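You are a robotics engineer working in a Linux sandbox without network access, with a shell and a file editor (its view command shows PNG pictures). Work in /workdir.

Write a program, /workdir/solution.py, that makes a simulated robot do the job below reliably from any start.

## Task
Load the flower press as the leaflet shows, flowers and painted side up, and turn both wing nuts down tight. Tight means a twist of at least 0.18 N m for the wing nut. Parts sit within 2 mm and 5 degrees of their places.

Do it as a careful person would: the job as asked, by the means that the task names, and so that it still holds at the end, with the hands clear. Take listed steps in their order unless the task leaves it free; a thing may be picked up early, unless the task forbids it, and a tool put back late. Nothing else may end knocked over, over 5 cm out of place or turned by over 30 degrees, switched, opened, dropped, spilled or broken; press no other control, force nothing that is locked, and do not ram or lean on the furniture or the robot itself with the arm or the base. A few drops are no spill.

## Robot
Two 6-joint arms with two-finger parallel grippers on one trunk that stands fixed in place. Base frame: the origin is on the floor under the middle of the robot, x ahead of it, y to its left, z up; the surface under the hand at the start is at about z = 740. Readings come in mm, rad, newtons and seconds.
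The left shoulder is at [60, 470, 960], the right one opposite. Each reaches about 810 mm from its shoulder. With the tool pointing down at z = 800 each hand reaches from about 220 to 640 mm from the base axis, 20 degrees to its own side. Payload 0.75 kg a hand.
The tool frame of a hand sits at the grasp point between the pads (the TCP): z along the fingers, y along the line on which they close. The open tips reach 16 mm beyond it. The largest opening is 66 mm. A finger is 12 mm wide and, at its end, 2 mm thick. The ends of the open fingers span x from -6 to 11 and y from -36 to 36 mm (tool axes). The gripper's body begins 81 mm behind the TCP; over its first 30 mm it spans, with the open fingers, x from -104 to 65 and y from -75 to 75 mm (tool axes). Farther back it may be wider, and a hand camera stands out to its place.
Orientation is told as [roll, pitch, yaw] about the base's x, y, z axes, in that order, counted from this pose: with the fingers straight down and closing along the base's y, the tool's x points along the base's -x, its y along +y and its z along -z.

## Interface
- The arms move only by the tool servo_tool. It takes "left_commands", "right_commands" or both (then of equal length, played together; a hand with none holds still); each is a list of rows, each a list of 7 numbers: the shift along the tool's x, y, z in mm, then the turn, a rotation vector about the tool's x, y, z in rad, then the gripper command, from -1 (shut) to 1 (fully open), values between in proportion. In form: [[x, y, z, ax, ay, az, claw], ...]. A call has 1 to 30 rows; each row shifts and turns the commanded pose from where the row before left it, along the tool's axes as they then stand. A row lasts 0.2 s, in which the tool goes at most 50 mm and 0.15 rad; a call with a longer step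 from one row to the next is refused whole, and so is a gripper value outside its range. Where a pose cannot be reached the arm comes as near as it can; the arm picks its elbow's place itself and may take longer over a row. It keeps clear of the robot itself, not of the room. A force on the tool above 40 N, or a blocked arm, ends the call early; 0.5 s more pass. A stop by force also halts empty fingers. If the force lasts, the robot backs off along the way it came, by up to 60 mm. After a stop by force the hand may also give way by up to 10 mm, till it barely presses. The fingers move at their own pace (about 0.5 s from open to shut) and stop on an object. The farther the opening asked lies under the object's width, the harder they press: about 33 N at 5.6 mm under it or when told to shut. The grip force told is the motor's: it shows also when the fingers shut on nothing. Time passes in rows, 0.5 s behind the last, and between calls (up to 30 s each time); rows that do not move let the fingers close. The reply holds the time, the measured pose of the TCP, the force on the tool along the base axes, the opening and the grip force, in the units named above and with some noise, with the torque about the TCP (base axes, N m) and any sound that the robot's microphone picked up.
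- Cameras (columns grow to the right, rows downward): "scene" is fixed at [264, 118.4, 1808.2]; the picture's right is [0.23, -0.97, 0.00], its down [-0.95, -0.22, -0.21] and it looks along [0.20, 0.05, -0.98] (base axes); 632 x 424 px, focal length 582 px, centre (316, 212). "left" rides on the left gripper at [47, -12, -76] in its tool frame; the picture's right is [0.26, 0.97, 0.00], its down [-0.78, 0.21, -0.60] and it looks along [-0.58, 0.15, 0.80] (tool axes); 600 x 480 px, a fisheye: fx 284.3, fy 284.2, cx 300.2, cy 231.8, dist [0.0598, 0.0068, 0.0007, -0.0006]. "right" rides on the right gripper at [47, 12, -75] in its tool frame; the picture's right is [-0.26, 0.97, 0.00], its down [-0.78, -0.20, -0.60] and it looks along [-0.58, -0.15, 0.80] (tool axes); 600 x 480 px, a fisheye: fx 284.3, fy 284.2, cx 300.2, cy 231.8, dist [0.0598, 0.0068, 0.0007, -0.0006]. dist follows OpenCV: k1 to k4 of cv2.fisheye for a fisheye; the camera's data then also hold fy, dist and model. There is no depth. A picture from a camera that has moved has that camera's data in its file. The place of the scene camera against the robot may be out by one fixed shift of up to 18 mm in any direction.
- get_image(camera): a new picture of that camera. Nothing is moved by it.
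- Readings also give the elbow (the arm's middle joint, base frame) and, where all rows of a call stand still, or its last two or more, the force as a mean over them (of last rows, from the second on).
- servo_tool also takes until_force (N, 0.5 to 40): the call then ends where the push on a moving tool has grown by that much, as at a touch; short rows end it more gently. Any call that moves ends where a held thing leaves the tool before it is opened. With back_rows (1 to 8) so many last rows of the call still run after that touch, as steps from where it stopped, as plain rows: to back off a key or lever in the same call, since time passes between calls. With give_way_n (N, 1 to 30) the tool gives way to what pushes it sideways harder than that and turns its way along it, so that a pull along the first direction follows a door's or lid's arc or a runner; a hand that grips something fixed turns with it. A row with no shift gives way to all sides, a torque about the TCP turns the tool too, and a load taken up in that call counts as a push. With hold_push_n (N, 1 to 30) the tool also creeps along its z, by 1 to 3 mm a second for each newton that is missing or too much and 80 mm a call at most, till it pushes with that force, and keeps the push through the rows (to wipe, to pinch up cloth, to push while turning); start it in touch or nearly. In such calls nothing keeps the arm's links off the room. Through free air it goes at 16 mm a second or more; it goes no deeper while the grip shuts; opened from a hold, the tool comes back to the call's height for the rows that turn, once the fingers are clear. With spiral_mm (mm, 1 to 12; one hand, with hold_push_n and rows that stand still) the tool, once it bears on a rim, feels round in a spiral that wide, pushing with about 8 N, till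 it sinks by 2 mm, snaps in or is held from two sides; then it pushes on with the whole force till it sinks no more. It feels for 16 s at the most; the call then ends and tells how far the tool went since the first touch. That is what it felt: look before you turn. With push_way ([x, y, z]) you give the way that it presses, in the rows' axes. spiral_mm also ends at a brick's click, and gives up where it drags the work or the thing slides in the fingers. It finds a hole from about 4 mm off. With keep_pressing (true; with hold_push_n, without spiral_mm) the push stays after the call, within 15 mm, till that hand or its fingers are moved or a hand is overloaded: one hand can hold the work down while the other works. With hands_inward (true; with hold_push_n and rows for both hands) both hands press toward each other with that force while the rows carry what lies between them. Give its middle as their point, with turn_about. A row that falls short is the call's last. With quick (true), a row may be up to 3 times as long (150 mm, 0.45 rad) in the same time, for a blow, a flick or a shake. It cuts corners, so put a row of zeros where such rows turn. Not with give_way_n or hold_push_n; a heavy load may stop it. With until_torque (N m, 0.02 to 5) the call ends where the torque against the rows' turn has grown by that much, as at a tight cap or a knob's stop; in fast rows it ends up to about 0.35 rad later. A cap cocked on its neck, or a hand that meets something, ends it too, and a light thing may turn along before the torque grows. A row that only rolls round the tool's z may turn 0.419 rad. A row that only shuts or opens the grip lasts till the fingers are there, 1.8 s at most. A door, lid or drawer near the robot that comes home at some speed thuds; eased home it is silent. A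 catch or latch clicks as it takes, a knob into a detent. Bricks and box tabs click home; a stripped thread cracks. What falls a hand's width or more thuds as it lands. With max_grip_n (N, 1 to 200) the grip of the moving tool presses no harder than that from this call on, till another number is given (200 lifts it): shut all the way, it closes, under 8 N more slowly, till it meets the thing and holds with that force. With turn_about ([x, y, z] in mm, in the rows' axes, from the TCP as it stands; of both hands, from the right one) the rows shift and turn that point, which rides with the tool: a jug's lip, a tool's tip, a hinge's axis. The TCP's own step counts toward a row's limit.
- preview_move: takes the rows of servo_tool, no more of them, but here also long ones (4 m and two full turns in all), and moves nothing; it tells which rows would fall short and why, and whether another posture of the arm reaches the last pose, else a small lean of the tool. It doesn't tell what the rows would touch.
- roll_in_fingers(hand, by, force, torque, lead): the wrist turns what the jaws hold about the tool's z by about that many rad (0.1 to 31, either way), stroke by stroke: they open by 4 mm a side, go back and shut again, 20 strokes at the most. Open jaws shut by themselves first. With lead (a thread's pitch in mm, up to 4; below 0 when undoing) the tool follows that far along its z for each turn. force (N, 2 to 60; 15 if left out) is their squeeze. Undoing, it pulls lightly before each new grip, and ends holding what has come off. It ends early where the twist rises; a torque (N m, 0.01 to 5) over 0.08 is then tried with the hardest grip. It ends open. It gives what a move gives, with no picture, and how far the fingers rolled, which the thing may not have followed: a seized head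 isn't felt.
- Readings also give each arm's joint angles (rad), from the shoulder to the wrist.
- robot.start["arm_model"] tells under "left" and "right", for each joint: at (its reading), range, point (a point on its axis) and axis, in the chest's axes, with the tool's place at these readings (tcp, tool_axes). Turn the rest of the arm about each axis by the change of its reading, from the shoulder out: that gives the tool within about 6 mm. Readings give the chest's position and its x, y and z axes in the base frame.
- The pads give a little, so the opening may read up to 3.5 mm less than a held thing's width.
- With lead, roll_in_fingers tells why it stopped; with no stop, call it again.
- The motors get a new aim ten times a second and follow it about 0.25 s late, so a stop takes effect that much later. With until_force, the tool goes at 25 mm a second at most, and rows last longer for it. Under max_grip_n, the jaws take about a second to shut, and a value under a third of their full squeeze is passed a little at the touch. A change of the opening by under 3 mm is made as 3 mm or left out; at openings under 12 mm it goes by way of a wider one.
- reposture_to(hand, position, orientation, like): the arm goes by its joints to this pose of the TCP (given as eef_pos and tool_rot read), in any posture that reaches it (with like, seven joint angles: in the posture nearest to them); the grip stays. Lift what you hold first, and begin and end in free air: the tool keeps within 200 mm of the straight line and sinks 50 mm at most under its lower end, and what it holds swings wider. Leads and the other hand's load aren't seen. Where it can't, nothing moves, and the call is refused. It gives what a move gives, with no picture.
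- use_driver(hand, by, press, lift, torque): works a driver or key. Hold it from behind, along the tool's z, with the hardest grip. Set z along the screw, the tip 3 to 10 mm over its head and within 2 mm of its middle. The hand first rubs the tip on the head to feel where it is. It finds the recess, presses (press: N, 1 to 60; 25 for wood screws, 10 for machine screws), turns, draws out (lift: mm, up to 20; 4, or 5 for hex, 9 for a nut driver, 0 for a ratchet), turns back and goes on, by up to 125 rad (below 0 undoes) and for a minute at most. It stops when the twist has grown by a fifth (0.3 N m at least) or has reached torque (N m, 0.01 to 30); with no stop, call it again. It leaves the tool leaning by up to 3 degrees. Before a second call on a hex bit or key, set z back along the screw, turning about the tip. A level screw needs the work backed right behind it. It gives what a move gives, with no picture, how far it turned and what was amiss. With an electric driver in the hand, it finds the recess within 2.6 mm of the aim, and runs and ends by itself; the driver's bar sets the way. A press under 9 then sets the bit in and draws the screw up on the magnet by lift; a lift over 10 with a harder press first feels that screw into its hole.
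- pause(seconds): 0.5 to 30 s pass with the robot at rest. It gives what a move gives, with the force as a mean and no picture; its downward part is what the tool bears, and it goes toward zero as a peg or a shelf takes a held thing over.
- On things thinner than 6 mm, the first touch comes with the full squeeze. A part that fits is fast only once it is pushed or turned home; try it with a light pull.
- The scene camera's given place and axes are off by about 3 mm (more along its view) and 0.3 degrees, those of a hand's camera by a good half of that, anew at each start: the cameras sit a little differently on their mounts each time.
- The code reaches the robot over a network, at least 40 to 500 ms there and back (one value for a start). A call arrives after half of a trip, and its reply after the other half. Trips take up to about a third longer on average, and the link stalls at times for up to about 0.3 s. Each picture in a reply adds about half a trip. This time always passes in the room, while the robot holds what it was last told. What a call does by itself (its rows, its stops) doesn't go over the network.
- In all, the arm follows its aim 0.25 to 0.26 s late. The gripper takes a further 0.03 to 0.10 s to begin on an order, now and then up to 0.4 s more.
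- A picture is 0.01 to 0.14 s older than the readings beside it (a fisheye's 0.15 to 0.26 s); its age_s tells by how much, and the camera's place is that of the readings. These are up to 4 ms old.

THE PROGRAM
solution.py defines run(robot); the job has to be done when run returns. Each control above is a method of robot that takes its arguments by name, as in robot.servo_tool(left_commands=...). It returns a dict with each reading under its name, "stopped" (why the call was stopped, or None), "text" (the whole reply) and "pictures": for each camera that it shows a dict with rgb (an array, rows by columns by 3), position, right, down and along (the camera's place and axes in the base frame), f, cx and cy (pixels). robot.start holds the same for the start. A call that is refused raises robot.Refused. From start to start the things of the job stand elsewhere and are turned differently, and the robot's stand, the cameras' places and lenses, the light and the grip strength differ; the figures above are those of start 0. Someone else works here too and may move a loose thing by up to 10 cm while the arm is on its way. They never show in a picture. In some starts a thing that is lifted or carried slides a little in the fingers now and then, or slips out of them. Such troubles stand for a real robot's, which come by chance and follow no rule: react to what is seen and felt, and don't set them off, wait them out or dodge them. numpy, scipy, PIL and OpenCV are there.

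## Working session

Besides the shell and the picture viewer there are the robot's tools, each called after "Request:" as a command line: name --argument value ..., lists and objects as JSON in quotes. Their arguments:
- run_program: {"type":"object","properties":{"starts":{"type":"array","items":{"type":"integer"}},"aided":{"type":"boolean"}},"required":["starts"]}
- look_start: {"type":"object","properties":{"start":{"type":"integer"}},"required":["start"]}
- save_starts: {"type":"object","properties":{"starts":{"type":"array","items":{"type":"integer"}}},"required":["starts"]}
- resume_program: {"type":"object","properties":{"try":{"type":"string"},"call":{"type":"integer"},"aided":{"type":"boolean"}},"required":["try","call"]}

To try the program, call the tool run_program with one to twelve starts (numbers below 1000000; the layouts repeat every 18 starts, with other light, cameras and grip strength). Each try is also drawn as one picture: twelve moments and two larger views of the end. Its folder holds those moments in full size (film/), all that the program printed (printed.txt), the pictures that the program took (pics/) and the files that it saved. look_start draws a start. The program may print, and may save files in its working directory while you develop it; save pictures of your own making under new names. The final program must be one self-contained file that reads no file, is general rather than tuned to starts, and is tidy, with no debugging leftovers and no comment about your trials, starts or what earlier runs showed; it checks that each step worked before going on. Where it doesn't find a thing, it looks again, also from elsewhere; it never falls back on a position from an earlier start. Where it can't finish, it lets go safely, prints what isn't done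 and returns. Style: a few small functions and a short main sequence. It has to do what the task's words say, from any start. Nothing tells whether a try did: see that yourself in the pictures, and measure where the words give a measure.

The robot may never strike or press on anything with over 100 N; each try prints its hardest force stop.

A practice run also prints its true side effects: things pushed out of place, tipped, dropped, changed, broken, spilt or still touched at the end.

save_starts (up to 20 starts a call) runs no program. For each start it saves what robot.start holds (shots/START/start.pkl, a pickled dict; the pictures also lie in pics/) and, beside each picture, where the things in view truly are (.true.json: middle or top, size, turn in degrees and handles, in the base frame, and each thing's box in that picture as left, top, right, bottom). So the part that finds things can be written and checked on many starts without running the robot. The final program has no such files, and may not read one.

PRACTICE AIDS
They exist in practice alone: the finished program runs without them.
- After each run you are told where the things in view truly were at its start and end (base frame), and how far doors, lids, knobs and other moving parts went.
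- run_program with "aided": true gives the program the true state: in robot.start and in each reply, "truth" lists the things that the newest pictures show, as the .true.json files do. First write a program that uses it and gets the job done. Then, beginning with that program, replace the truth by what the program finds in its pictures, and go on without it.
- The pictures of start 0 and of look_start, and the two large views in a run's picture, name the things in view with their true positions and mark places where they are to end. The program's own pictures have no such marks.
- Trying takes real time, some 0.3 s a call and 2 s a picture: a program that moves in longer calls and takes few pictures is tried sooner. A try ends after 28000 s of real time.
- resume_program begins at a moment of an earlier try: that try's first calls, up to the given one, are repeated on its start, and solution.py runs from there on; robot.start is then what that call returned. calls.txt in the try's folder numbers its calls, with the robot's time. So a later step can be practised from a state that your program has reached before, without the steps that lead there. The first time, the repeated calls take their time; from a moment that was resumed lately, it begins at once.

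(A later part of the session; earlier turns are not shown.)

```bash
cd /workdir && cat src/a_geom.py src/a0_const.py src/c_see.py
```

```text
import cv2
import numpy as np
from scipy.spatial.transform import Rotation

inv = np.linalg.inv
norm = np.linalg.norm


def frame(R=np.eye(3), p=(0, 0, 0)):
    M = np.eye(4)
    M[:3, :3], M[:3, 3] = R, p
    return M


def shift(x=0, y=0, z=0):
    return frame(p=(x, y, z))


def turn(axis, angle):
    c, s = np.cos(angle), np.sin(angle)
    i, j = {"x": (1, 2), "y": (2, 0), "z": (0, 1)}[axis]
    M = np.eye(4)
    M[i, i], M[i, j], M[j, i], M[j, j] = c, -s, s, c
    return M


def twist(v):
    return frame(cv2.Rodrigues(np.array(v[3:], float))[0], v[:3])


def untwist(M):
    R = M[:3, :3]
    sine = np.array([R[2, 1] - R[1, 2], R[0, 2] - R[2, 0], R[1, 0] - R[0, 1]]) / 2
    return np.concatenate([M[:3, 3], sine * np.arctan2(norm(sine), (np.trace(R) - 1) / 2) / (norm(sine) + 1e-18)])


def place(M, points):
    return np.asarray(points, float) @ M[:3, :3].T + M[:3, 3]


def flat(x, y, z, yaw):
    return shift(x, y, z) @ turn("z", yaw)


def heading(M):
    return np.arctan2(M[1, 0], M[0, 0])


DOWN = turn("y", np.pi)
SHOULDER = {"left": np.array([60., 470, 960]), "right": np.array([60., -470, 960])}
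UPPER, BEND, FORE, HAND = 305.82, 0.19547, 300., 199.75


def forward(side, q):
    """Pose of the TCP for the six joint angles."""
    return (shift(*SHOULDER[side]) @ turn("z", q[0]) @ turn("y", q[1] + BEND) @ shift(z=UPPER)
            @ turn("y", q[2] - BEND) @ shift(z=FORE) @ turn("z", q[3]) @ turn("y", q[4])
            @ turn("z", q[5]) @ shift(z=HAND))


def inverse(side, M):
    """Joint angles for a pose of the TCP; a pose out of reach gives a straight elbow."""
    w = M[:3, 3] - HAND * M[:3, 2] - SHOULDER[side]
    elbow = np.arccos(np.clip((w @ w - UPPER ** 2 - FORE ** 2) / (2 * UPPER * FORE), -1, 1))
    waist = np.arctan2(w[1], w[0])
    lean = np.arctan2(norm(w[:2]), w[2]) - np.arctan2(FORE * np.sin(elbow), UPPER + FORE * np.cos(elbow))
    W = (turn("z", waist) @ turn("y", lean + elbow)).T @ M
    return np.array([waist, lean - BEND, elbow + BEND, np.arctan2(W[1, 2], W[0, 2]),
                     np.arccos(np.clip(W[2, 2], -1, 1)), np.arctan2(W[2, 1], -W[2, 0])])
TABLE = 740.
BOLTS, BOLT_LENGTH = (-70, 70), 50
LOOSE = (20, 20, 20, .2, .2, .2)
THICKNESS = {"pad": 4, "daisy": 3, "violet": 3, "fern": 3, "board": 12, "base": 12}
MOUNT = {side: frame(Rotation.from_euler("xyz", (-36.65, 0, 90 + 14.83 * s), degrees=True).as_matrix(), (47.1, 12.55 * s, -75.75))
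         for side, s in (("left", -1), ("right", 1))}
FINGER = np.array([(7., 0, 16), (-2, 0, 16), (7, 4, 15), (-17, 0, -54), (20, 0, -60), (30, 28, -59), (-36, 41, -81)])
METAL = (.25, .19)
LEVEL = (5, 5, .3, .01, .01, .01)
WING = np.array([(5.8, 1.2), (11.2, 2.8), (15, 7.2), (16.8, 12.8), (15.8, 17.2), (11.8, 18.2), (8.2, 15.2), (5.5, 8.5)])
RESTING = {"pad": TABLE + 18, "daisy": TABLE + 17, "violet": TABLE + 17, "fern": TABLE + 17, "base": TABLE + 12}
BAND = np.array([3, 18, 6, 3.2, 4.5, 3.9]) * 1e-3
SOFTNESS = np.array([0, 1, .36, 1.12, .49, 1])
OFFSET_SPREAD = np.array([.02, .012, .012, .035, .03, .05])
MOUNT_SPREAD = np.array([1.5, 1.5, 1.5, .004, .004, .004])
TRUNK, CLEAR, CELL = 201., 850., 2.5
SHELL = np.array([(x * a, y * b, z) for x, y, z in ((14, 62, -60), (25, 25, -162)) for a in (1, -1) for b in (1, -1)] + [(-94, 0, -149), (56, 0, -80)])
PINCH = np.array([2.5, 0, 11])
LAYERS = ("pad", "daisy", "pad", "violet", "pad", "fern", "pad", "board")
FORCE = {"pad": 10, "daisy": 8, "violet": 8, "fern": 8, "board": 25, "base": 200, "washer": 15, "nut": 25}


# ---------------------------------------------------------------- pictures

class View:
    """A picture of a hand camera, and the camera's pose in the frame in which things are sought."""

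    def __init__(self, picture, side, joints, opening):
        self.side, self.joints, self.pose = side, joints, MOUNT[side]
        self.focal, self.centre = np.array([picture["f"], picture["fy"]]), np.array([picture["cx"], picture["cy"]])
        self.lens = np.r_[picture["dist"][::-1], 1]
        self.clear = self.free_of_fingers(picture["rgb"].shape[:2], opening)
        rgb = cv2.GaussianBlur(picture["rgb"].astype(np.float32), (0, 0), .6) + 2
        r, g, b = cv2.split(rgb)
        table = (g > .97 * r) & (g > 1.1 * b) & (g > 50) & (self.clear > 0)
        self.rgb = rgb / np.median(rgb[table] if table.any() else rgb.reshape(-1, 3), 0)
        r, g, b = cv2.split(self.rgb)
        self.contrast = cv2.merge([200 * (r - g), 130 * (r / 2 + g / 2 - b), 25 * (r + g + b)])

    def free_of_fingers(self, shape, opening):
        rows, columns = np.indices(shape)
        clear = (np.hypot(columns - self.centre[0], rows - self.centre[1]) < 340) & (rows < 410)
        clear = clear.astype(np.uint8)
        share = np.linspace(0, 1, 6)[:, None, None, None]
        hull = (FINGER[:, None] * share + FINGER * (1 - share)).reshape(-1, 3) + (0, opening / 2, 0)
        for sign in (1, -1):
            cv2.fillConvexPoly(clear, cv2.convexHull(self.pixels(np.eye(4), hull * (1, sign, 1)).astype(np.int32)), 0)
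        return cv2.erode(clear, np.ones((11, 11), np.uint8)).astype(np.float32)

    def pixels(self, pose, points):
        p = place(inv(self.pose) @ pose, points)
        off_axis = np.hypot(p[..., 0], p[..., 1]) + 1e-9
        angle = np.arctan2(off_axis, p[..., 2])
        return p[..., :2] * (angle * np.polyval(self.lens, angle ** 2) / off_axis)[..., None] * self.focal + self.centre

    def colours(self, pose, points):
        """For a 2-D array of points: tint (red and blue, against the table's), brightness and whether seen."""
        pixels = self.pixels(pose, points)
        rgb = sample(self.rgb, pixels) + 1e-3
        return np.log(rgb[..., ::2] / rgb[..., 1:2]), rgb[..., 1], sample(self.clear, pixels) > .99


def grid(half_x, half_y, step):
    x, y = np.meshgrid(np.arange(-half_x, half_x + step / 2, step), np.arange(-half_y, half_y + step / 2, step))
    return np.dstack([x, y, 0 * x])


def sample(image, pixels):
    return cv2.remap(image, pixels.astype(np.float32), None, cv2.INTER_LINEAR)


def ring(centre, radius, count):
    """Outline of a level circle: rows of point, tangent and weight."""
    a = np.linspace(0, 2 * np.pi, count, endpoint=False)
    return np.c_[centre + radius * np.c_[np.cos(a), np.sin(a), 0 * a], -np.sin(a), np.cos(a), 0 * a, 1 + 0 * a]


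def line(start, end, count, weight=1.):
    way = np.subtract(end, start, dtype=float)
    return np.c_[start + np.outer((np.arange(count) + .5) / count, way), np.tile([*way / norm(way), weight], (count, 1))]


def slab(eye, half_x, half_y, thickness):
    """Outline of a slab whose top is at z = 0; where a side shows, its less distinct foot."""
    corners = np.array([(1, -1), (1, 1), (-1, 1), (-1, -1), (1, -1)]) * (half_x, half_y)
    sides = []
    for a, b in zip(corners, corners[1:]):
        shows = (eye[:2] - (a + b) / 2) @ (a + b) > 0
        z = -thickness * shows
        sides.append(line((*a, z), (*b, z), int(norm(b - a) / 3), .2 if shows else 1))
    return np.vstack(sides)


def plate_outline(thickness):
    return lambda eye: np.vstack([slab(eye, 85, 27, thickness)] + [ring((x, 0, 0), 3.7, 20) for x in BOLTS])


def cylinder(eye, x, radius, low, high, foot=1.):
    """Outline of a cylinder along z, whose axis is shifted by x; foot is the weight of its lower rim."""
    away = np.array([x - eye[0], -eye[1], 0])
    sine = min(radius / norm(away), 1)
    away /= norm(away)
    flanks = [(x, 0, 0) + radius * (side * np.sqrt(1 - sine ** 2) * np.cross((0, 0, 1), away) - sine * away) for side in (1, -1)]
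    rims = [(ring((x, 0, high), radius, 20), eye[2] > high), (ring((x, 0, low), radius, 20) * (1, 1, 1, 1, 1, 1, foot), eye[2] < low)]
    return np.vstack([line(p + (0, 0, low + 1.5), p + (0, 0, high - .5), int((high - low) / 1.5)) for p in flanks]
                     + [rim[((rim[:, :3] - (x, 0, 0)) @ away > -sine * radius) == faces] for rim, faces in rims if foot or faces])


def bolts_outline(stack):
    return lambda eye: np.vstack([cylinder(eye, x, 3, stack + 1, BOLT_LENGTH - 1, 0) for x in BOLTS])


def press_outline(stack):
    """Outline of the base, whose top is at z = 0, under a stack of some height."""
    return lambda eye: np.vstack([slab(eye, 85, 27, 12 + stack) + (0, 0, stack, 0, 0, 0, 0), bolts_outline(stack)(eye)])


def washer_outline(eye):
    return np.vstack([ring(0, 9, 36), ring(0, 3.5, 12) * (1, 1, 1, 1, 1, 1, .3)])


def nut_outline(eye):
    """Rim of the wings and foot of the hub: z is the nut's axis, from its foot, and y runs along the wings."""
    face = 1.2 * np.sign(eye[0])
    return np.vstack([line((face, side * a[0], a[1]), (face, side * b[0], b[1]), 4)
                      for side in (1, -1) for a, b in zip(WING, WING[1:])] + [cylinder(eye, 0, 7, 0, 8) * (1, 1, 1, 1, 1, 1, .5)])


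OUTLINES = {kind: plate_outline(thickness) for kind, thickness in THICKNESS.items()}
OUTLINES.update(base=press_outline(0), washer=washer_outline, nut=nut_outline)


def trace(view, pose, outline, radius):
    """Finds the edge across each point of an outline, within so many pixels."""
    rows = outline((inv(pose) @ view.pose)[:3, 3])
    pixels = view.pixels(pose, rows[:, :3])
    along = view.pixels(pose, rows[:, :3] + .1 * rows[:, 3:6]) - pixels
    along /= norm(along, axis=1, keepdims=True) + 1e-12
    across = along[:, ::-1] * (-1, 1)
    steps = np.arange(-radius - 1, radius + 1.1, .5)
    spots = pixels[:, None] + across[:, None] * steps[:, None]
    profile = sum(sample(view.contrast, spots + k * along[:, None]) for k in (-1, 0, 1)) / 3
    slope = norm(profile[:, 2:] - profile[:, :-2], axis=2)
    best = np.argmax(slope[:, 1:-1] * np.exp(-.5 * (steps[2:-2] / radius) ** 2), 1)
    a, b, c = (slope[np.arange(len(rows)), best + k] for k in range(3))
    offset = steps[2 + best] + .5 * np.clip(.5 * (a - c) / np.minimum(a - 2 * b + c, -1e-6), -1, 1)
    seen = sample(view.clear, spots).min(1) > .99
    return rows[seen, :3], (pixels + across * offset[:, None])[seen], across[seen], rows[seen, 6], b[seen] > 4


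def fit(views, guess, outline, slack, radii=(12, 8, 5, 3, 2, 2)):
    """Moves a pose until its outline lies on the pictures' edges; slack is how far off the guess may be.

    Gives the pose, its information matrix and the share of the visible outline that was matched.
    """
    pose, prior = guess, np.diag(1 / np.square(slack))
    for radius in radii:
        traces = [trace(view, pose, outline, radius) for view in views]
        worth, found = (np.concatenate([t[k] for t in traces]) for k in (3, 4))

        def misses(M):
            return np.concatenate([((view.pixels(M, points) - edge) * across).sum(1)
                                   for view, (points, edge, across, *_) in zip(views, traces)])

        slopes = np.stack([misses(pose @ twist(1e-4 * e)) for e in np.eye(6)], 1)
        slopes = (slopes - misses(pose)[:, None]) / 1e-4
        for _ in range(3):
            miss = misses(pose)
            pull = slopes.T * worth * found / (1 + (miss / (.2 * radius)) ** 2) * (2 / radius) ** 2
            information = pull @ slopes
            pose = pose @ twist(-np.linalg.solve(information + prior, pull @ miss + prior @ untwist(inv(guess) @ pose)))
    return pose, information, worth[found & (abs(misses(pose)) < .8)].sum() / (worth.sum() + 8)
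```

```bash
cd /workdir && cat src/d_find.py src/e_arm.py src/f_survey.py
```

```text
# ---------------------------------------------------------------- finding things

class Thing:
    """A part of the press: its kind, its pose and the information matrix of that pose."""

    def __init__(self, kind, pose, information=None):
        self.kind, self.pose, self.information = kind, pose, information


def spot_shapes(mask, seen, step, inner, outer, span, least):
    """Places and turns at which a map's mask fills one shape and is empty in a rim around it, best first."""
    size = int(norm(outer, axis=1).max() / step) + 1
    angles = np.arange(0, span, span / 30) if span > 1 else [0]
    scores = []
    for angle in angles:
        kernels = np.zeros((2, 2 * size + 1, 2 * size + 1), np.float32)
        for kernel, corners in zip(kernels, (inner, outer)):
            corners = corners @ turn("z", angle)[:2, :2].T / step + size
            cv2.fillPoly(kernel, [np.round(corners * 16).astype(np.int32)], 1, shift=4)
        kernels[1] -= cv2.dilate(kernels[0], np.ones((5, 5), np.uint8))
        filled, spilt = (cv2.filter2D(np.where(seen, mask, unknown).astype(np.float32), -1, kernel / kernel.sum())
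                         for kernel, unknown in zip(kernels, (.6, .3)))
        scores.append(filled - spilt)
    best, which = np.max(scores, 0), np.argmax(scores, 0)
    peaks = np.argwhere((best > least) & (best == cv2.dilate(best, np.ones((size | 1, size | 1), np.uint8))))
    return [(tuple(p), angles[which[tuple(p)]]) for p in sorted(peaks, key=lambda p: -best[tuple(p)])]


def box(half_x, half_y):
    return np.array([(1., 1), (-1, 1), (-1, -1), (1, -1)]) * (half_x, half_y)


def kind_of_plate(view, pose):
    """Tells a plate by the colour of its margin, its flowers and its bolts or holes; None if it is no plate."""
    points = grid(81, 23, 1)
    tint, light, seen = view.colours(pose, points)
    x, y = abs(points[..., 0]), abs(points[..., 1])
    if seen.mean() < .65:
        return None
    margin = seen & (y > 19)
    red, blue = ground = np.median(tint[margin], 0)
    flowers = tint[seen & (x < 55) & (y < 16) & (norm(tint - ground, axis=2) > .25)]
    stems, _, stems_seen = view.colours(pose, [[(b, 0, z) for z in range(10, 46, 2)] for b in BOLTS])
    metal = (norm(stems - METAL, axis=2) < .17) & stems_seen
    holes = [light[seen & (np.hypot(points[..., 0] - b, y) < 2.5)] for b in BOLTS]
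    holes = [np.median(hole) < .82 * np.median(light[margin]) for hole in holes if len(hole) > 15]
    plain = len(flowers) < 300
    if plain and red > .3 and blue < 0 and metal.sum() > max(.6 * stems_seen.sum(), 10):
        return "base"
    if not holes or not all(holes):
        return None
    if plain:
        return "pad" if red > .3 and blue < 0 else None
    if blue > 0:
        return "fern" if red > .25 else "daisy"
    return "violet" if np.median(flowers[:, 1]) > .4 else "board"


def table_map(view, height, step):
    """The table below a view as a map: its points, their tint, and which of them are well seen."""
    span = min(1.7 * (view.pose[2, 3] - TABLE), 450)
    points = grid(span, span, step) + (*view.pose[:2, 3], height)
    tint, _, seen = view.colours(np.eye(4), points)
    seen &= (norm(points - view.pose[:3, 3], axis=2) < 2 * (view.pose[2, 3] - TABLE)) & (points[..., 0] > 190) & (abs(points[..., 1]) < 760)
    x, y, width, height = cv2.boundingRect(seen.astype(np.uint8))
    part = np.s_[max(y - 20, 0):y + height + 20, max(x - 20, 0):x + width + 20]
    return points[part], tint[part], seen[part]


def find_plates(view):
    points, tint, seen = table_map(view, TABLE + 16, 2.5)
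    plates = []
    for at, yaw in spot_shapes(norm(tint, axis=2) > .2, seen, 2.5, box(82, 24), box(96, 38), np.pi, .42):
        pose = fit([view], flat(*points[at], yaw), OUTLINES["pad"], LOOSE)[0]
        kind = kind_of_plate(view, pose)
        if kind:
            level = flat(*points[at][:2], RESTING.get(kind, TABLE + 12), heading(pose))
            pose, information, matched = max((fit([view], start, OUTLINES[kind], LOOSE, (8, 5, 3, 2, 2)) for start in (pose, level)), key=lambda found: found[2])
            if matched > (.6 if kind == "base" else .7) and all(norm(pose[:3, 3] - other.pose[:3, 3]) > 30 for other in plates):
                plates.append(Thing(kind, pose, information))
    return plates


def find_washers(view):
    """Washers on their rests, with the y axis along the rest."""
    points, tint, seen = table_map(view, TABLE + 16, 1.25)
    washers = []
    for at, _ in spot_shapes(norm(tint - METAL, axis=2) < .18, seen, 1.25, ring(0, 8, 12)[:, :2], ring(0, 15, 12)[:, :2], .1, .5):
        pose, information, matched = fit([view], shift(*points[at]), washer_outline, LEVEL, (4, 3, 2))
        turns = np.radians(np.arange(0, 360, 5))
        scores = []
        for yaw in turns:
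            rest = grid(28, 47, 2)
            wood, _, shown = view.colours(pose @ turn("z", yaw) @ shift(0, 22, -10), rest)
            inside = (abs(rest[..., 0]) < 20) & (abs(rest[..., 1]) < 39)
            scores.append(np.mean(((wood[..., 0] > .3) == inside) & shown))
        if matched > .55 and max(scores) > .65:
            washers.append(Thing("washer", pose @ turn("z", turns[np.argmax(scores)]), information))
    return washers


def find_nuts(view):
    """Wing nuts that lie on their side."""
    points, tint, seen = table_map(view, TABLE + 7, 1.25)
    grey = (norm(tint - METAL, axis=2) < .2) & (norm(tint, axis=2) > .17)
    half = np.vstack([(0, 0), WING, (0, 8)])
    shape = np.vstack([half, half[::-1] * (-1, 1)])[:, ::-1] - (9, 0)
    nuts = []
    for at, yaw in spot_shapes(grey, seen, 1.25, shape, box(16, 24), 2 * np.pi, .55):
        guess = flat(*points[at], yaw) @ shift(x=-9) @ turn("y", np.pi / 2)
        pose, information, matched = fit([view], guess, nut_outline, (.3, 5, 5, .3, .01, .01), (4, 3, 2))
        around = view.colours(shift(*pose[:3, 3] + 9 * pose[:3, 2]), ring(0, 22, 40)[None, :, :3])[0]
        wings = view.colours(pose, [[(0, y, z) for y in (-13, -11, 11, 13) for z in (8, 10, 12, 14)]])[0]
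        if matched > .5 and np.mean(norm(around, axis=2) < .17) > .6 and norm(np.median(wings[0], 0) - METAL) < .17:
            nuts.append(Thing("nut", pose, information))
    return nuts


# ---------------------------------------------------------------- the arms

class Trouble(Exception):
    """A step did not work."""


def sag(q):
    """How far each soft joint's aim has to lead it to bear the arm's weight."""
    def energy(q):
        return 9.4 * forward("left", q)[2, 2] + 13.3 * np.cos(q[1] + q[2]) + 18.3 * np.cos(q[1] + BEND)
    return SOFTNESS * [energy(q + 1e-3 * e) - energy(q) for e in np.eye(6)]


class Rig:
    """The robot and its newest readings."""

    def __init__(self, robot):
        self.robot, self.reply = robot, robot.start

    def call(self, control, **arguments):
        self.reply = getattr(self.robot, control)(**arguments)
        return self.reply["stopped"]


class Arm:
    """One arm, steered by its joints. Poses are true ones: the readings plus the offsets found by calibrate."""

    def __init__(self, rig, side):
        self.rig, self.side, self.sign = rig, side, 1 if side == "left" else -1
        self.sightings, self.claw, self.load, self.held = [], 1., None, None
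        self.band = BAND
        self.adjust(np.zeros(12))
        self.aim = self.joints() + sag(self.joints())

    def read(self, name):
        return self.rig.reply[f"{self.side}_{name}"]

    def joints(self):
        return inverse(self.side, frame(Rotation.from_euler("xyz", self.read("tool_rot")).as_matrix(), self.read("eef_pos")) @ DOWN)

    def pose(self):
        return forward(self.side, self.joints() + self.offsets)

    def reaches(self, pose, elbow=.33):
        """Whether a pose lies within the joints' ranges and clear of the robot's body."""
        q = inverse(self.side, pose) - self.offsets
        x, _, z = place(forward(self.side, q), SHELL).T
        return (q[1] < 1.19 and q[2] > BEND + elbow and abs(q[3]) < 2.8 and .2 < q[4] < 2.1 and abs(q[5]) < 2.9
                and np.min(x + .5 * np.maximum(z - 806, 0)) > TRUNK)

    def send(self, aims, **options):
        """Plays joint aims, one per row; tells why it was stopped, if it was."""
        poses = [forward(self.side, q) for q in [self.aim, *aims]]
        rows = [[*untwist(inv(a) @ b).tolist(), self.claw] for a, b in zip(poses, poses[1:])]
        for first in range(0, len(rows), 30):
            stopped = self.rig.call("servo_tool", **{self.side + "_commands": rows[first:first + 30]}, **options)
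            if stopped or "out of reach" in self.rig.reply["text"]:
                note("stopped", self.side, stopped, [t for t in self.rig.reply["text"].split("\n") if "out of reach" in t])
                self.aim = self.joints()
                return stopped or "out of reach"
        self.aim = aims[-1]

    def move(self, goal, straight=False, pace=1., touching=False, **options):
        """Goes to a pose, leading every joint by its friction and its sag."""
        start, end = self.joints(), inverse(self.side, goal) - self.offsets
        here = self.pose()
        spin = untwist(inv(here) @ goal) * (0, 0, 0, 1, 1, 1)

        def between(t):
            if straight:
                return inverse(self.side, shift(*t * (goal - here)[:3, 3]) @ here @ twist(t * spin)) - self.offsets
            return start + t * (end - start)

        poses = [forward(self.side, between(t)) for t in np.linspace(0, 1, 9)]
        steps = np.array([untwist(inv(a) @ b) for a, b in zip(poses, poses[1:])])
        count = int(8 * max(norm(steps[:, :3], axis=1).max() / 32, norm(steps[:, 3:], axis=1).max() / .1) / pace) + 1
        way = [between(t) for t in np.linspace(0, 1, count + 1)]
        senses = np.clip(np.diff(way, axis=0) * count / .003, -1, 1)
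        leads = [self.band * sense + sag(q) for sense, q in zip(senses, way[1:])]
        aims = [start + leads[0]] + [q + lead for q, lead in zip(way[1:], leads)]
        first = int(np.abs(aims[0] - self.aim).max() / .045) + 1
        aims = [self.aim + (aims[0] - self.aim) * k / first for k in range(1, first)] + aims
        stopped = self.send(aims + [aims[-1]] * 2 + [end + sag(end)], **options)
        if not stopped and not touching:
            error = np.clip(self.joints() - end, -.03, .03)
            self.aim = self.aim + .3 * error
            self.band = np.clip(self.band - .25 * error * np.trunc(senses[-1]), .5 * BAND, 2 * BAND)
        record("move", self.side, start, end, self.joints(), self.band, touching, self.read("contact_force"))
        return stopped

    def settle(self, goal, within=1.5, **options):
        """Goes to a pose and corrects until the tool is within so many mm of it."""
        for _ in range(5):
            stopped = self.move(goal, **options)
            if stopped or norm(untwist(inv(goal) @ self.pose()) * (1, 1, 1, 60, 60, 60)) < within:
                return stopped

    def grip(self, opening, force=200):
        """Sets the fingers and gives their opening."""
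        self.claw = opening / 33 - 1
        self.send([self.aim] * (6 if opening == 0 else 3), max_grip_n=force)
        return self.read("width")

    def look(self):
        picture = self.rig.robot.get_image(camera=self.side)["pictures"][self.side]
        view = self.posed(View(picture, self.side, self.joints(), self.read("width")))
        record("pic", self.side, "", picture, view.joints, self.read("width"), view.pose, self.mount)
        return view

    def posed(self, view):
        view.pose = forward(self.side, view.joints + self.offsets) @ self.mount
        return view

    def remember(self, view, plate):
        """Keeps the sight of a level plate for calibrate."""
        if plate.kind in RESTING:
            sight = inv(view.pose) @ plate.pose
            floor = [.15 + norm(sight[:3, 3]) / 1500] * 3 + [.001] * 3
            spread = inv(plate.information + np.diag(1 / np.square(LOOSE))) + np.diag(np.square(floor))
            self.sightings.append((plate.kind, view.joints, sight, np.linalg.cholesky(inv(spread)).T))

    def adjust(self, errors):
        self.errors = errors
        self.offsets, self.mount = errors[:6] * OFFSET_SPREAD, MOUNT[self.side] @ twist(errors[6:] * MOUNT_SPREAD)


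def calibrate(arms):
    """Finds the joint offsets and camera mounts with which all sights of the level plates agree."""
    plates, sights = [], []
    for number, arm in enumerate(arms):
        for kind, q, sight, weight in arm.sightings:
            M = forward(arm.side, q + arm.offsets) @ arm.mount @ sight
            same = [i for i, (k, x, y, _) in enumerate(plates) if k == kind and norm(M[:2, 3] - (x, y)) < 40]
            if not same:
                plates.append((kind, *M[:2, 3], heading(M)))
            owner = same[0] if same else len(plates) - 1
            columns = np.r_[12 * number + np.arange(12), 12 * len(arms) + 3 * owner + np.arange(3)]
            sights.append((columns, (arm, plates[owner], q, sight, weight)))

    def miss(x, arm, plate, q, sight, weight):
        arm.adjust(x[:12])
        seen = forward(arm.side, q + arm.offsets) @ arm.mount @ sight
        px, py, yaw = plate[1:] + x[12:] * (30, 30, .2)
        yaw += np.pi * np.round((heading(seen) - yaw) / np.pi)
        return weight @ untwist(inv(seen) @ flat(px, py, RESTING[plate[0]], yaw))

    x = np.concatenate([arm.errors for arm in arms] + [np.zeros(3 * len(plates))])
    for tolerance in (100, 30, 10, 5, 3, 3, 3):
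        normal, pull = np.eye(len(x)), x.copy()
        for columns, sight in sights:
            r = miss(x[columns], *sight)
            slopes = np.stack([miss(x[columns] + 1e-4 * e, *sight) - r for e in np.eye(15)], 1) / 1e-4
            trust = 1 / (1 + r @ r / tolerance ** 2)
            normal[np.ix_(columns, columns)] += trust * slopes.T @ slopes
            pull[columns] += trust * slopes.T @ r
        x -= np.linalg.solve(normal, pull)
    note("calibrated", len(sights), len(plates), x[:12 * len(arms)].round(1), np.percentile([norm(miss(x[c], *s)) for c, s in sights], [50, 80, 100]))
    for number, arm in enumerate(arms):
        arm.adjust(x[12 * number:12 * number + 12])


# ---------------------------------------------------------------- the survey

def hand(x, y, z, yaw=0., tilt=0.):
    """Tool pose; yaw is where its camera looks, and a negative tilt points the fingers that way too."""
    return flat(x, y, z, yaw) @ DOWN @ turn("y", tilt)


def bearing(arm, point):
    return np.arctan2(*(point[:2] - SHOULDER[arm.side][:2])[::-1])


class Job:
    """Both arms, and what is known of the table."""

    def __init__(self, robot):
        rig = Rig(robot)
        self.arms = [Arm(rig, "left"), Arm(rig, "right")]
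        self.things, self.busy, self.table = [], list(self.arms), Table()
        self.press, self.layers = None, []

    def use(self, arm):
        """Parks the other arm at its side of the table."""
        for other in self.busy:
            if other is not arm:
                rise(other, 880)
                other.move(hand(330, 470 * other.sign, 980))
        self.busy = [arm]
        return arm

    def wanted(self):
        """The kinds of the things that should lie on the table."""
        return ["base", *LAYERS[len(self.layers):], "washer", "washer", "nut", "nut"]

    def stack(self):
        return sum(THICKNESS[kind] for kind in self.layers)

    def all(self, kind):
        return [thing for thing in self.things if thing.kind == kind]


def aloft(arm, pose, height=CLEAR):
    """A pose raised to a height, and drawn toward the shoulder as far as that takes."""
    inward = flat(0, 0, 0, bearing(arm, pose[:3, 3]))[:3, 0] * -1
    for back in range(0, 200, 5):
        raised = shift(*back * inward + (0, 0, max(height - pose[2, 3], 0))) @ pose
        if inverse(arm.side, raised)[2] - arm.offsets[2] > BEND + .25:
            break
    return raised


def rise(arm, height=CLEAR):
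    if arm.pose()[2, 3] < height - 8:
        return arm.move(aloft(arm, arm.pose(), height), straight=True, pace=.6)


def travel(arm, goal, height=CLEAR):
    """Goes to a pose over the top of all that is on the table."""
    stopped = rise(arm, height) or arm.move(aloft(arm, goal, height))
    if stopped or goal[2, 3] < height and arm.move(goal, straight=True, pace=.6):
        raise Trouble("the arm was stopped on its way")


SWEEPS = ([(420, y, -90, tilt) for y, tilt in ((120, -20), (110, 0), (210, 0), (330, 0), (460, 0), (590, 0), (700, 0))],
          [(x, y, 0, 0) for x, y in ((270, 560), (400, 560), (540, 500), (540, 200), (400, 140), (270, 120))],
          [(x, y, -70, tilt) for x, y, tilt in ((330, 60, -10), (330, 200, 0), (520, 180, -15), (560, 280, 0), (560, 400, 0), (500, 530, 0), (400, 660, 0))])


def sweep(job, arm, number):
    """Yields views of the arm's half of the table; each number gives other ones."""
    job.use(arm).grip(10)
    for x, y, yaw, tilt in SWEEPS[number]:
        travel(arm, hand(x, y * arm.sign, 1020, np.radians(yaw) * arm.sign, np.radians(tilt)))
        yield arm.look()


def circle(job, arm, point):
    """Yields near views of a point, with the hand turned and tilted in many ways."""
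    job.use(arm)
    for yaw, tilt, distance in ((-1.5, 0, 110), (-.8, -.4, 130), (0, -.1, 110), (.8, .3, 140), (1.5, -.3, 110), (2.4, .5, 90)):
        for back in np.linspace(0, .5, 11):
            aim = point + back * (SHOULDER[arm.side] - point) * (1, 1, 0)
            M = hand(*aim, bearing(arm, point) + arm.sign * yaw, tilt) @ shift(z=-distance)
            if arm.reaches(M):
                arm.move(M)
                yield arm.look()
                break


def take_stock(job, views=()):
    """Lists the things on the table and maps it, looking from more places while some are missing."""
    views, groups, done = list(views), [], 0
    for number in range(len(SWEEPS)):
        if number or not views:
            views += [view for arm in job.arms for view in sweep(job, arm, number)]
        for view in views[done:]:
            for thing in find_plates(view) + find_washers(view) + find_nuts(view):
                same = [group for group in groups if group[0].kind == thing.kind and norm((group[0].pose - thing.pose)[:2, 3]) < 25]
                same[0].append(thing) if same else groups.append([thing])
        done = len(views)
        groups.sort(key=len, reverse=True)
        note("groups", [(g[0].kind, len(g), *g[0].pose[:2, 3].round().tolist()) for g in groups])
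        wanted, job.things = job.wanted(), []
        for group in groups:
            if group[0].kind in wanted:
                wanted.remove(group[0].kind)
                job.things.append(max(group, key=lambda thing: np.trace(thing.information[:3, :3])))
        if not wanted:
            break
    job.table = Table(views)


def survey(job):
    """Calibrates both arms on the plates and lists the things on the table."""
    overview = []
    for arm in job.arms:
        near = []
        for view in sweep(job, arm, 0):
            overview.append((arm, view))
            for plate in find_plates(view):
                arm.remember(view, plate)
                if plate.kind not in ("base", "board") and (plate.pose[1, 3] - 80) * arm.sign > 0:
                    near.append(plate.pose[:3, 3])
        for view in circle(job, arm, np.mean(near, 0)):
            for plate in find_plates(view):
                arm.remember(view, plate)
        calibrate([arm])
    calibrate(job.arms)
    take_stock(job, [arm.posed(view) for arm, view in overview])
```

```bash
cd /workdir && cat src/g_plan.py src/h_skills.py src/i_steps.py exp/e10.py exp/dbg.py build.sh
```

```text
# ---------------------------------------------------------------- planning

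class Table:
    """A map of where the table is bare."""

    def __init__(self, views=()):
        self.points = grid(400, 800, CELL) + (550, 0, TABLE + 5)
        self.bare = self.points[..., 0] < 230
        for view in views:
            tint, _, seen = view.colours(np.eye(4), self.points)
            near = norm(self.points - view.pose[:3, 3], axis=2) < 2 * (view.pose[2, 3] - TABLE)
            self.bare |= seen & near & (norm(tint, axis=2) < .17)

    def cells(self, points):
        return (points[..., :2] - self.points[0, 0, :2]) / CELL

    def heights(self, things, gone=()):
        """Height of the top of whatever stands on each cell."""
        heights = np.where(self.bare, TABLE, TABLE + 19).astype(np.float32)
        for thing in [*gone, *(thing for thing in things if thing not in gone)]:
            corners = place(thing.pose, BOUNDS[thing.kind])
            outline = cv2.convexHull(np.round(self.cells(corners)).astype(np.int32))
            cv2.fillConvexPoly(heights, outline, TABLE if thing in gone else corners[:, 2].max())
        return heights

    def under(self, heights, points):
        return sample(heights, self.cells(points)[None])[0]


def block(half_x, half_y, low, high):
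    return np.array([(*corner, z) for corner in box(half_x, half_y) for z in (low, high)])


BOUNDS = {kind: block(87, 29, -thickness, 0) for kind, thickness in THICKNESS.items()}
BOUNDS.update(base=block(89, 31, -12, BOLT_LENGTH), washer=block(9, 9, -2, 0), nut=block(9, 19, -2, 19))
BODY = np.array([(x, y, z) for xs, half, z in (((-22, 0, 22), 78, -70), ((40, 58), 22, -68), ((66,), 22, -80), ((-104, -90, -75, -60), 35, -86))
                 for x in xs for y in np.linspace(-half, half, half // 7 + 1)])


def fingers(opening):
    return np.array([(x, side * (opening / 2 + y), z) for z, (left, right), thick in
                     ((16, (-2.5, 7.5), 2), (8, (-5, 10), 5), (0, (-8, 12), 7), (-20, (-16, 16), 14), (-55, (-32, 32), 24))
                     for x in np.linspace(left, right, 3) for y in (0, thick) for side in (1, -1)])


class Grasp:
    """A way to hold a thing: the tool's pose in the thing's frame, the width held, and how little it is liked."""

    def __init__(self, point, width, cost, yaw=0, tilt=0, lean=0):
        yaw, tilt, lean = np.radians([yaw, tilt, lean])
        self.pose = flat(*point, yaw) @ DOWN @ turn("y", tilt) @ turn("x", lean) @ shift(*-PINCH)
        self.width, self.opening, self.cost = width, min(width + 12, 66), cost
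        self.fingers = fingers(self.opening)


def grasps(thing):
    if thing.kind == "base":
        return [Grasp((bolt, 0, 32), 6, (tilt / 25) ** 2, yaw, -tilt)
                for bolt in BOLTS for yaw in range(0, 360, 15) for tilt in (0, 15, 30, 42, 52)]
    if thing.kind == "washer":
        return [Grasp((0, 0, 0), 18, (tilt / 15) ** 2 + abs(yaw) / 10, flip + yaw, -tilt)
                for flip in (0, 180) for yaw in (0, 15, -15) for tilt in (0, 10, 20, 30)]
    if thing.kind == "nut":
        return ([Grasp((0, 0, 12), 34, 0, flip, tilt) for flip in (0, 180) for tilt in range(-140, 141, 5)]
                + [Grasp((0, 0, 6), 12, 4, yaw, 0, lean) for lean in (90, -90) for yaw in range(0, 360, 5)])
    z = -min(THICKNESS[thing.kind] / 2, 4)
    return [Grasp((-end * x, 0, z), 54, cost + (tilt / 15) ** 2 + abs(lean) / 2, 90 - 90 * end, -tilt, lean)
            for x, cost in ((28, 0), (14, .5), (60, 1)) for end in (1, -1) for tilt in (0, 10, 20, 28, 36, 44) for lean in (0, 8, -8)]


def strain(job, arm, pose, grasp, heights):
    """How awkward a pose of the hand is; infinite where it is out of reach or its body meets something."""
    body, tips = place(pose, BODY), place(pose, grasp.fingers)
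    if tips[:, 2].min() < TABLE or np.any(body[:, 2] < np.maximum(job.table.under(heights, body) + 6, TABLE + 13)) or not arm.reaches(pose):
        return np.inf
    q = inverse(arm.side, pose)
    return (.03 * np.maximum(job.table.under(heights, tips) - tips[:, 2], 0).sum() + max(abs(q[5]) - 2, 0) * 3
            + max(BEND + .8 - q[2], 0) * 2 + (1 - abs(pose[2, 2])))


def plan(job, things, goals, choices=grasps):
    """The best arm, thing, grasp and goal; goals gives pairs of a cost and a pose for a thing."""
    best, least = None, np.inf
    for thing in things:
        heights, picks = job.table.heights(job.things, [thing]), []
        for grasp in choices(thing):
            lift = max(TABLE + 1.5 - place(thing.pose @ grasp.pose, grasp.fingers)[:, 2].min(), 0)
            grasp.pose = inv(thing.pose) @ shift(z=lift) @ thing.pose @ grasp.pose
            picks += [(grasp.cost + .2 * lift + strain(job, arm, thing.pose @ grasp.pose, grasp, heights), arm, grasp)
                      for arm in job.arms if lift < 6]
        heights = job.table.heights([other for other in job.things if other is not job.press], [thing])
        ends = sorted(goals(thing), key=lambda end: end[0])
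        for cost, arm, grasp in sorted(picks, key=lambda pick: pick[0]):
            for extra, goal in ends:
                if cost + extra >= least - .05:
                    break
                total = cost + extra + strain(job, arm, goal @ grasp.pose, grasp, heights)
                if total < least:
                    best, least = (arm, thing, grasp, goal), total
    note("plan", best and (best[0].side, best[1].kind, best[1].pose[:3, 3].round(), best[2].cost, round(least, 1), best[3][:3, 3].round()))
    return best


def room(job, gone, more=()):
    """A function that tells how far points of the table are from anything that stands on it."""
    bare = job.table.heights([*job.things, *more], gone) <= TABLE
    distance = cv2.distanceTransform(cv2.medianBlur(bare.astype(np.uint8), 3), cv2.DIST_L2, 5) * CELL
    return lambda points: job.table.under(distance, np.array(points))


def work_places(job, gone):
    """Poses for the base, with their costs: on bare table, and where both arms reach both bolts."""
    distance, places = room(job, gone), []
    for x in range(257, 400, 8):
        for y in range(-90, 91, 15):
            for yaw in (0, -.15, .15, -.3, .3):
                pose = flat(x, y, TABLE + 12, np.pi / 2 + yaw)
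                bolts = place(pose, [(bolt, 0, 0) for bolt in BOLTS])
                far = np.array([[norm((bolt - shoulder)[:2]) for bolt in bolts] for shoulder in SHOULDER.values()])
                gap = distance(place(pose, grid(85, 27, 9).reshape(-1, 3))).min()
                if gap > 8 and bolts[:, 0].min() > 254 and far.min(1).max() < 560:
                    places.append((max(40 - gap, 0) / 8 + np.maximum(far - 585, 0).sum() / 20 + abs(x - 273) / 100 + abs(y) / 100 + abs(yaw), pose))
    return sorted(places, key=lambda place: place[0])[:6]


def nut_places(job, nut, upright):
    """Poses on bare table, out of the press's way, in which a nut may be put down."""
    distance = room(job, [nut], [Thing("base", job.site)])
    spots = grid(90, 345, 15).reshape(-1, 3) + (370, 0, TABLE)
    far = np.array([norm((spots - shoulder)[:, :2], axis=1) for shoulder in SHOULDER.values()])
    costs = np.maximum(90 - distance(spots), 0) / 15 + norm(spots - nut.pose[:3, 3], axis=1) / 400 + 9 * (distance(spots) < 30)
    costs += np.maximum(far.min(0) - 480, 0) / 40 + 9 * (far.min(0) > 575)
    chosen = []
    for i in np.argsort(costs):
        if len(chosen) < 8 and all(norm(spots[i] - spots[j]) > 70 for j in chosen):
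            chosen.append(i)
    if upright:
        stances = [(lean ** 2 * 12, shift(z=7 * abs(lean)) @ turn("y", lean)) for lean in (0, -.17, .17, -.35, .35)]
    else:
        stances = [(0, shift(-9, 0, 7) @ turn("y", np.pi / 2))]
    return [(costs[i] + cost, flat(*spots[i], yaw) @ stance) for i in chosen for yaw in np.radians(np.arange(0, 360, 45)) for cost, stance in stances]


# ---------------------------------------------------------------- handling things

DIP = np.eye(6)[1]


def slack(thing):
    """How far a thing that lies in view may be from where it is thought to be."""
    if thing.kind == "washer":
        return 5, 5, .5, .02, .02, .01
    if thing.kind == "nut":
        return (5, 5, .5, .01, .01, .3) if thing.pose[2, 2] > .7 else (.5, 5, 5, .3, .02, .1)
    return 10, 10, 3, .04, .04, .1


def refit(view, thing, span=0):
    """Measures a thing anew, seeking it within span mm of its place."""
    starts = [shift(x, y) @ thing.pose for x in {-span, 0, span} for y in {-span, 0, span}]
    radii = (4, 3, 2, 2) if thing.kind in ("nut", "washer") else (10, 6, 3, 2, 2)
    pose, _, matched = max((fit([view], start, OUTLINES[thing.kind], slack(thing), radii) for start in starts), key=lambda found: found[2])
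    note("refit", thing.kind, untwist(inv(thing.pose) @ pose) * (1, 1, 1, 1e3, 1e3, 1e3), round(matched, 2))
    record("fit", thing.kind, pose)
    if matched < .4:
        raise Trouble(f"the {thing.kind} is not where it was")
    thing.pose = pose


def look_at(job, arm, point):
    """A near view of a point, from above."""
    poses = [hand(*point, bearing(arm, point) + yaw, tilt) @ shift(15, 0, -80)
             for tilt in (0, -.3, -.6, -.8) for yaw in (0, .6, -.6, 1.2, -1.2)]
    travel(arm, next((pose for pose in poses if arm.reaches(pose)), arm.pose()), TABLE + 80)
    return arm.look()


def in_hand(arm):
    """Measures how the load sits in the fingers."""
    view, kind = arm.look(), arm.load.kind
    spread = (2, .5, 2, .03, .15, .05) if kind in THICKNESS else (2, .5, 1, .03, .05, .03)
    starts = [arm.held] + [shift(z=z) @ twist((0, 0, 0, 0, tilt, 0)) @ arm.held for z, tilt in ((2, 0), (-2, 0), (0, .1), (0, -.1))]
    pose, _, matched = max((fit([view], arm.pose() @ start, OUTLINES[kind], spread, (6, 4, 3, 2, 2)) for start in starts), key=lambda found: found[2])
    note("in hand", kind, untwist(inv(arm.pose()) @ pose @ inv(arm.held)) * (1, 1, 1, 1e3, 1e3, 1e3), round(matched, 2), arm.read("width"))
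    record("fit", kind, pose)
    if matched < .3 or arm.read("width") < 2:
        raise Trouble(f"the {kind} is not in the fingers")
    arm.held = inv(arm.pose()) @ pose
    return view


def pick(job, arm, thing, grasp):
    job.use(arm).grip(grasp.opening)
    travel(arm, aloft(arm, thing.pose @ grasp.pose @ shift(z=-55), 0))
    for back, span, within in ((18, 4, 3), (0, 0, 1.2)):
        refit(arm.look(), thing, span)
        if arm.settle(thing.pose @ grasp.pose @ shift(z=-back), within, straight=True, pace=.4):
            raise Trouble(f"the hand was stopped on its way to the {thing.kind}")
    arm.held = inv(arm.pose()) @ thing.pose
    note("at grasp", untwist(inv(thing.pose @ grasp.pose) @ arm.pose()) * (1, 1, 1, 1e3, 1e3, 1e3))
    width = arm.grip(0, FORCE[thing.kind])
    note("width", width, arm.read("grip_force"))
    if not -4 < width - grasp.width < 2:
        raise Trouble(f"the fingers missed the {thing.kind}")
    arm.load, arm.opening = thing, grasp.opening
    if rise(arm, arm.pose()[2, 3] + 30):
        raise Trouble(f"the {thing.kind} did not come up")
    in_hand(arm)


def release(arm):
    """Opens the fingers and draws them back."""
    arm.grip(arm.opening)
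    arm.load = None
    arm.move(aloft(arm, arm.pose() @ shift(z=-50), 0), straight=True, pace=.5)


def set_down(arm, goal):
    thing = arm.load
    travel(arm, shift(z=25) @ goal @ inv(arm.held))
    in_hand(arm)
    arm.settle(shift(z=5) @ goal @ inv(arm.held), 2, straight=True, pace=.4)
    arm.move(shift(z=-.5) @ goal @ inv(arm.held), straight=True, pace=.15, touching=True)
    note("set down", untwist(inv(goal) @ arm.pose() @ arm.held) * (1, 1, 1, 1e3, 1e3, 1e3))
    release(arm)
    thing.pose = goal


def carry(job, arm, thing, grasp, goal):
    """Moves a thing to another place on the table."""
    pick(job, arm, thing, grasp)
    job.table.bare |= job.table.heights([], [thing]) <= TABLE
    set_down(arm, goal)
    if thing.kind == "nut" and goal[2, 2] > .7:
        thing.pose = flat(*goal[:2, 3], TABLE, heading(goal))
    refit(look_at(job, arm, thing.pose[:3, 3]), thing, 4)


def measure_press(job, arm):
    """Measures the press, and then its bolts alone, in the hand's picture."""
    view = arm.look()
    pose, _, matched = fit([view], job.press.pose, press_outline(job.stack()), (5, 5, .5, .003, .003, .1), (12, 8, 5, 3, 3))
    fine, _, bolts = fit([view], pose, bolts_outline(job.stack()), (1, 1, .2, .002, .002, .01), (3, 2, 2))
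    note("press", untwist(inv(job.press.pose) @ pose) * (1, 1, 1, 1e3, 1e3, 1e3), untwist(inv(pose) @ fine) * (1, 1, 1, 1e3, 1e3, 1e3), round(matched, 2), round(bolts, 2))
    record("fit", job.stack(), fine)
    if matched < .3:
        raise Trouble("the press is not where it was")
    job.press.pose = flat(*fine[:2, 3], TABLE + 12, heading(fine))
    return fine


def line_up(arm, goal, holes):
    """Stops just above a pose, such that a dip of the shoulder alone takes the holes to their places."""
    targets = place(goal, holes)

    def miss(q):
        a, b = (place(forward(arm.side, q + dip * DIP), holes) for dip in (0, .01))
        return (a + (b - a) * (targets - a)[:, 2:] / (b - a)[:, 2:] - targets)[:, :2].ravel()

    arm.settle(forward(arm.side, inverse(arm.side, goal) - .01 * DIP), 1.5, pace=.3)
    for attempt in range(20):
        q = arm.joints() + arm.offsets
        error = miss(q)
        if abs(error).max() < .25 + .025 * attempt:
            break
        slopes = np.stack([miss(q + 1e-4 * e) - error for e in np.eye(6)[3:]], 1) / 1e-4
        q[3:] -= np.linalg.lstsq(slopes, error, rcond=.05)[0]
        arm.move(forward(arm.side, q))
    note("lined up", attempt, error, (place(arm.pose(), holes) - targets)[:, 2])


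def thread_on(arm, goal, holes):
    """Lowers the load's holes over the bolts' tips, which they meet at goal; tells whether they went on."""
    line_up(arm, goal @ inv(arm.held), place(arm.held, holes))
    arm.look()
    q = arm.joints() + arm.offsets
    q[1] = inverse(arm.side, goal @ inv(arm.held))[1] + .015
    arm.move(forward(arm.side, q), pace=.04, touching=True)
    in_hand(arm)
    sunk = (place(goal, holes) - place(arm.pose() @ arm.held, holes))[:, 2]
    note("SUNK", arm.load.kind, sunk, arm.read("contact_force"))
    return sunk.min() > 2.5


def slide_down(arm, depth):
    """Lowers the load along the bolts and lets it go."""
    arm.move(shift(z=-depth) @ arm.pose(), straight=True, pace=.2, touching=True)
    in_hand(arm)
    release(arm)


# ---------------------------------------------------------------- the steps of the job

def must(chosen, what):
    if not chosen:
        raise Trouble(f"found no way to take {what}")
    return chosen


def stand_nuts(job):
    """Stands the wing nuts on their hubs, out of the press's way."""
    job.site = must(work_places(job, job.all("nut") + job.all("base")), "the base to a bare place")[0][1]
    for nut in job.all("nut"):
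        for _ in range(3):
            if nut.pose[2, 2] < .7:
                carry(job, *must(plan(job, [nut], lambda nut: nut_places(job, nut, True))
                                 or plan(job, [nut], lambda nut: nut_places(job, nut, False)), "a wing nut"))


def bring_base(job):
    def places(base):
        return [(cost, pose @ turn("z", flip)) for cost, pose in work_places(job, [base]) for flip in (0, np.pi)]

    chosen = must(plan(job, job.all("base"), places), "the base")
    carry(job, *chosen)
    job.press = chosen[1]


def add_layer(job, kind):
    thickness = THICKNESS[kind]
    top = job.stack() + thickness + (2 if kind == "board" else 5)
    arm, plate, grasp, goal = must(plan(job, job.all(kind), lambda plate: [
        (0, job.press.pose @ flat(0, 0, top, flip)) for flip in (0, np.pi)]), f"the {kind}")
    on_tips = shift(z=BOLT_LENGTH - .5 + thickness - top) @ inv(job.press.pose) @ goal
    job.use(arm).grip(grasp.opening)
    travel(arm, shift(z=4) @ job.press.pose @ on_tips @ grasp.pose)
    goal = measure_press(job, arm) @ on_tips
    pick(job, arm, plate, grasp)
    holes = [(bolt, 0, -thickness) for bolt in BOLTS]
    for _ in range(2):
        travel(arm, shift(z=12) @ goal @ inv(arm.held))
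        in_hand(arm)
        if thread_on(arm, goal, holes):
            slide_down(arm, (arm.pose() @ arm.held)[2, 3] - TABLE - 12 - top)
            job.things.remove(plate)
            job.layers.append(kind)
            measure_press(job, arm)
            return
    raise Trouble(f"the {kind} did not go over the bolts")


def add_washer(job, bolt):
    top = job.stack() + 7
    arm, washer, grasp, goal = must(plan(job, job.all("washer"), lambda washer: [
        (0, job.press.pose @ flat(bolt, 0, top, yaw)) for yaw in np.radians(np.arange(0, 360, 15))]), "a washer")
    on_tip = shift(z=BOLT_LENGTH + 1.5 - top) @ inv(job.press.pose) @ goal
    pick(job, arm, washer, grasp)
    for _ in range(4):
        travel(arm, shift(z=30) @ job.press.pose @ on_tip @ inv(arm.held))
        in_hand(arm)
        if thread_on(arm, measure_press(job, arm) @ on_tip, [(0, 0, -2)]):
            slide_down(arm, (arm.pose() @ arm.held)[2, 3] - TABLE - 12 - top)
            job.things.remove(washer)
            arm.look()
            return
    raise Trouble("the washer did not go over its bolt")


def let_go(job):
    """Puts back what a hand still holds, and lifts the hands clear."""
    for arm in job.busy:
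        try:
            if arm.load and arm.read("width") > 2:
                set_down(arm, arm.load.pose)
        except Trouble:
            pass
        arm.load = None
        arm.grip(min(arm.read("width") + 12, 66))
        rise(arm)


def body(robot):
    job = Job(robot)
    survey(job)
    save(job)
    steps = [(stand_nuts,), (bring_base,), *[(add_layer, kind) for kind in LAYERS], *[(add_washer, bolt) for bolt in BOLTS]]
    for step, *arguments in steps:
        for attempt in range(2):
            note("STEP", step.__name__, *arguments, "t", job.arms[0].rig.reply["time"], "call", job.arms[0].rig.calls)
            try:
                step(job, *arguments)
                break
            except Trouble as why:
                note("TROUBLE", why)
                let_go(job)
        save(job)
    let_go(job)



import pickle
LOG = []
def record(*a): LOG.append(a)
def note(*a):
    LOG.append(("note", " ".join(map(str, a))))
    with open("notes.txt", "a") as f: print(*a, file=f)
def dump(): pickle.dump(LOG, open("log.pkl", "wb"))
def save(job):
    state = dict(things=[(t.kind, t.pose) for t in job.things], press=job.things.index(job.press) if job.press in job.things else None, bare=job.table.bare, layers=list(job.layers),
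                 site=getattr(job, "site", None), busy=[a.side for a in job.busy], arms=[(a.errors, a.aim, a.claw, a.sightings) for a in job.arms])
    pickle.dump(state, open(f"state_{job.arms[0].rig.calls}.pkl", "wb"))
def restore(job, path):
    state = pickle.load(open(path, "rb"))
    job.things = [Thing(*t) for t in state["things"]]
    job.press = None if state["press"] is None else job.things[state["press"]]
    job.table.bare, job.layers, job.site = state["bare"], state["layers"], state["site"]
    job.busy = [a for a in job.arms if a.side in state["busy"]]
    for a, (errors, aim, claw, sightings) in zip(job.arms, state["arms"]):
        a.adjust(errors); a.aim, a.claw, a.sightings = aim, claw, sightings
class Counting:
    def __init__(self, robot, rig): self.robot, self.rig, self.start = robot, rig, robot.start
    def __getattr__(self, name):
        def call(**arguments):
            self.rig.calls += 1
            return getattr(self.robot, name)(**arguments)
        return call
_init = Rig.__init__
def _counting(self, robot): self.calls = 0; _init(self, Counting(robot, self))
Rig.__init__ = _counting
np.set_printoptions(precision=2, suppress=True, linewidth=200)
def run(robot):
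    import traceback
    try: body(robot)
    except Exception: note(traceback.format_exc()); print("EXCEPTION, see notes")
    finally: dump()
#!/bin/sh
cd /workdir; cat src/a_geom.py src/a0_const.py src/c_see.py src/d_find.py src/e_arm.py src/f_survey.py src/g_plan.py src/h_skills.py src/i_steps.py exp/dbg.py "$@" > solution.py
```

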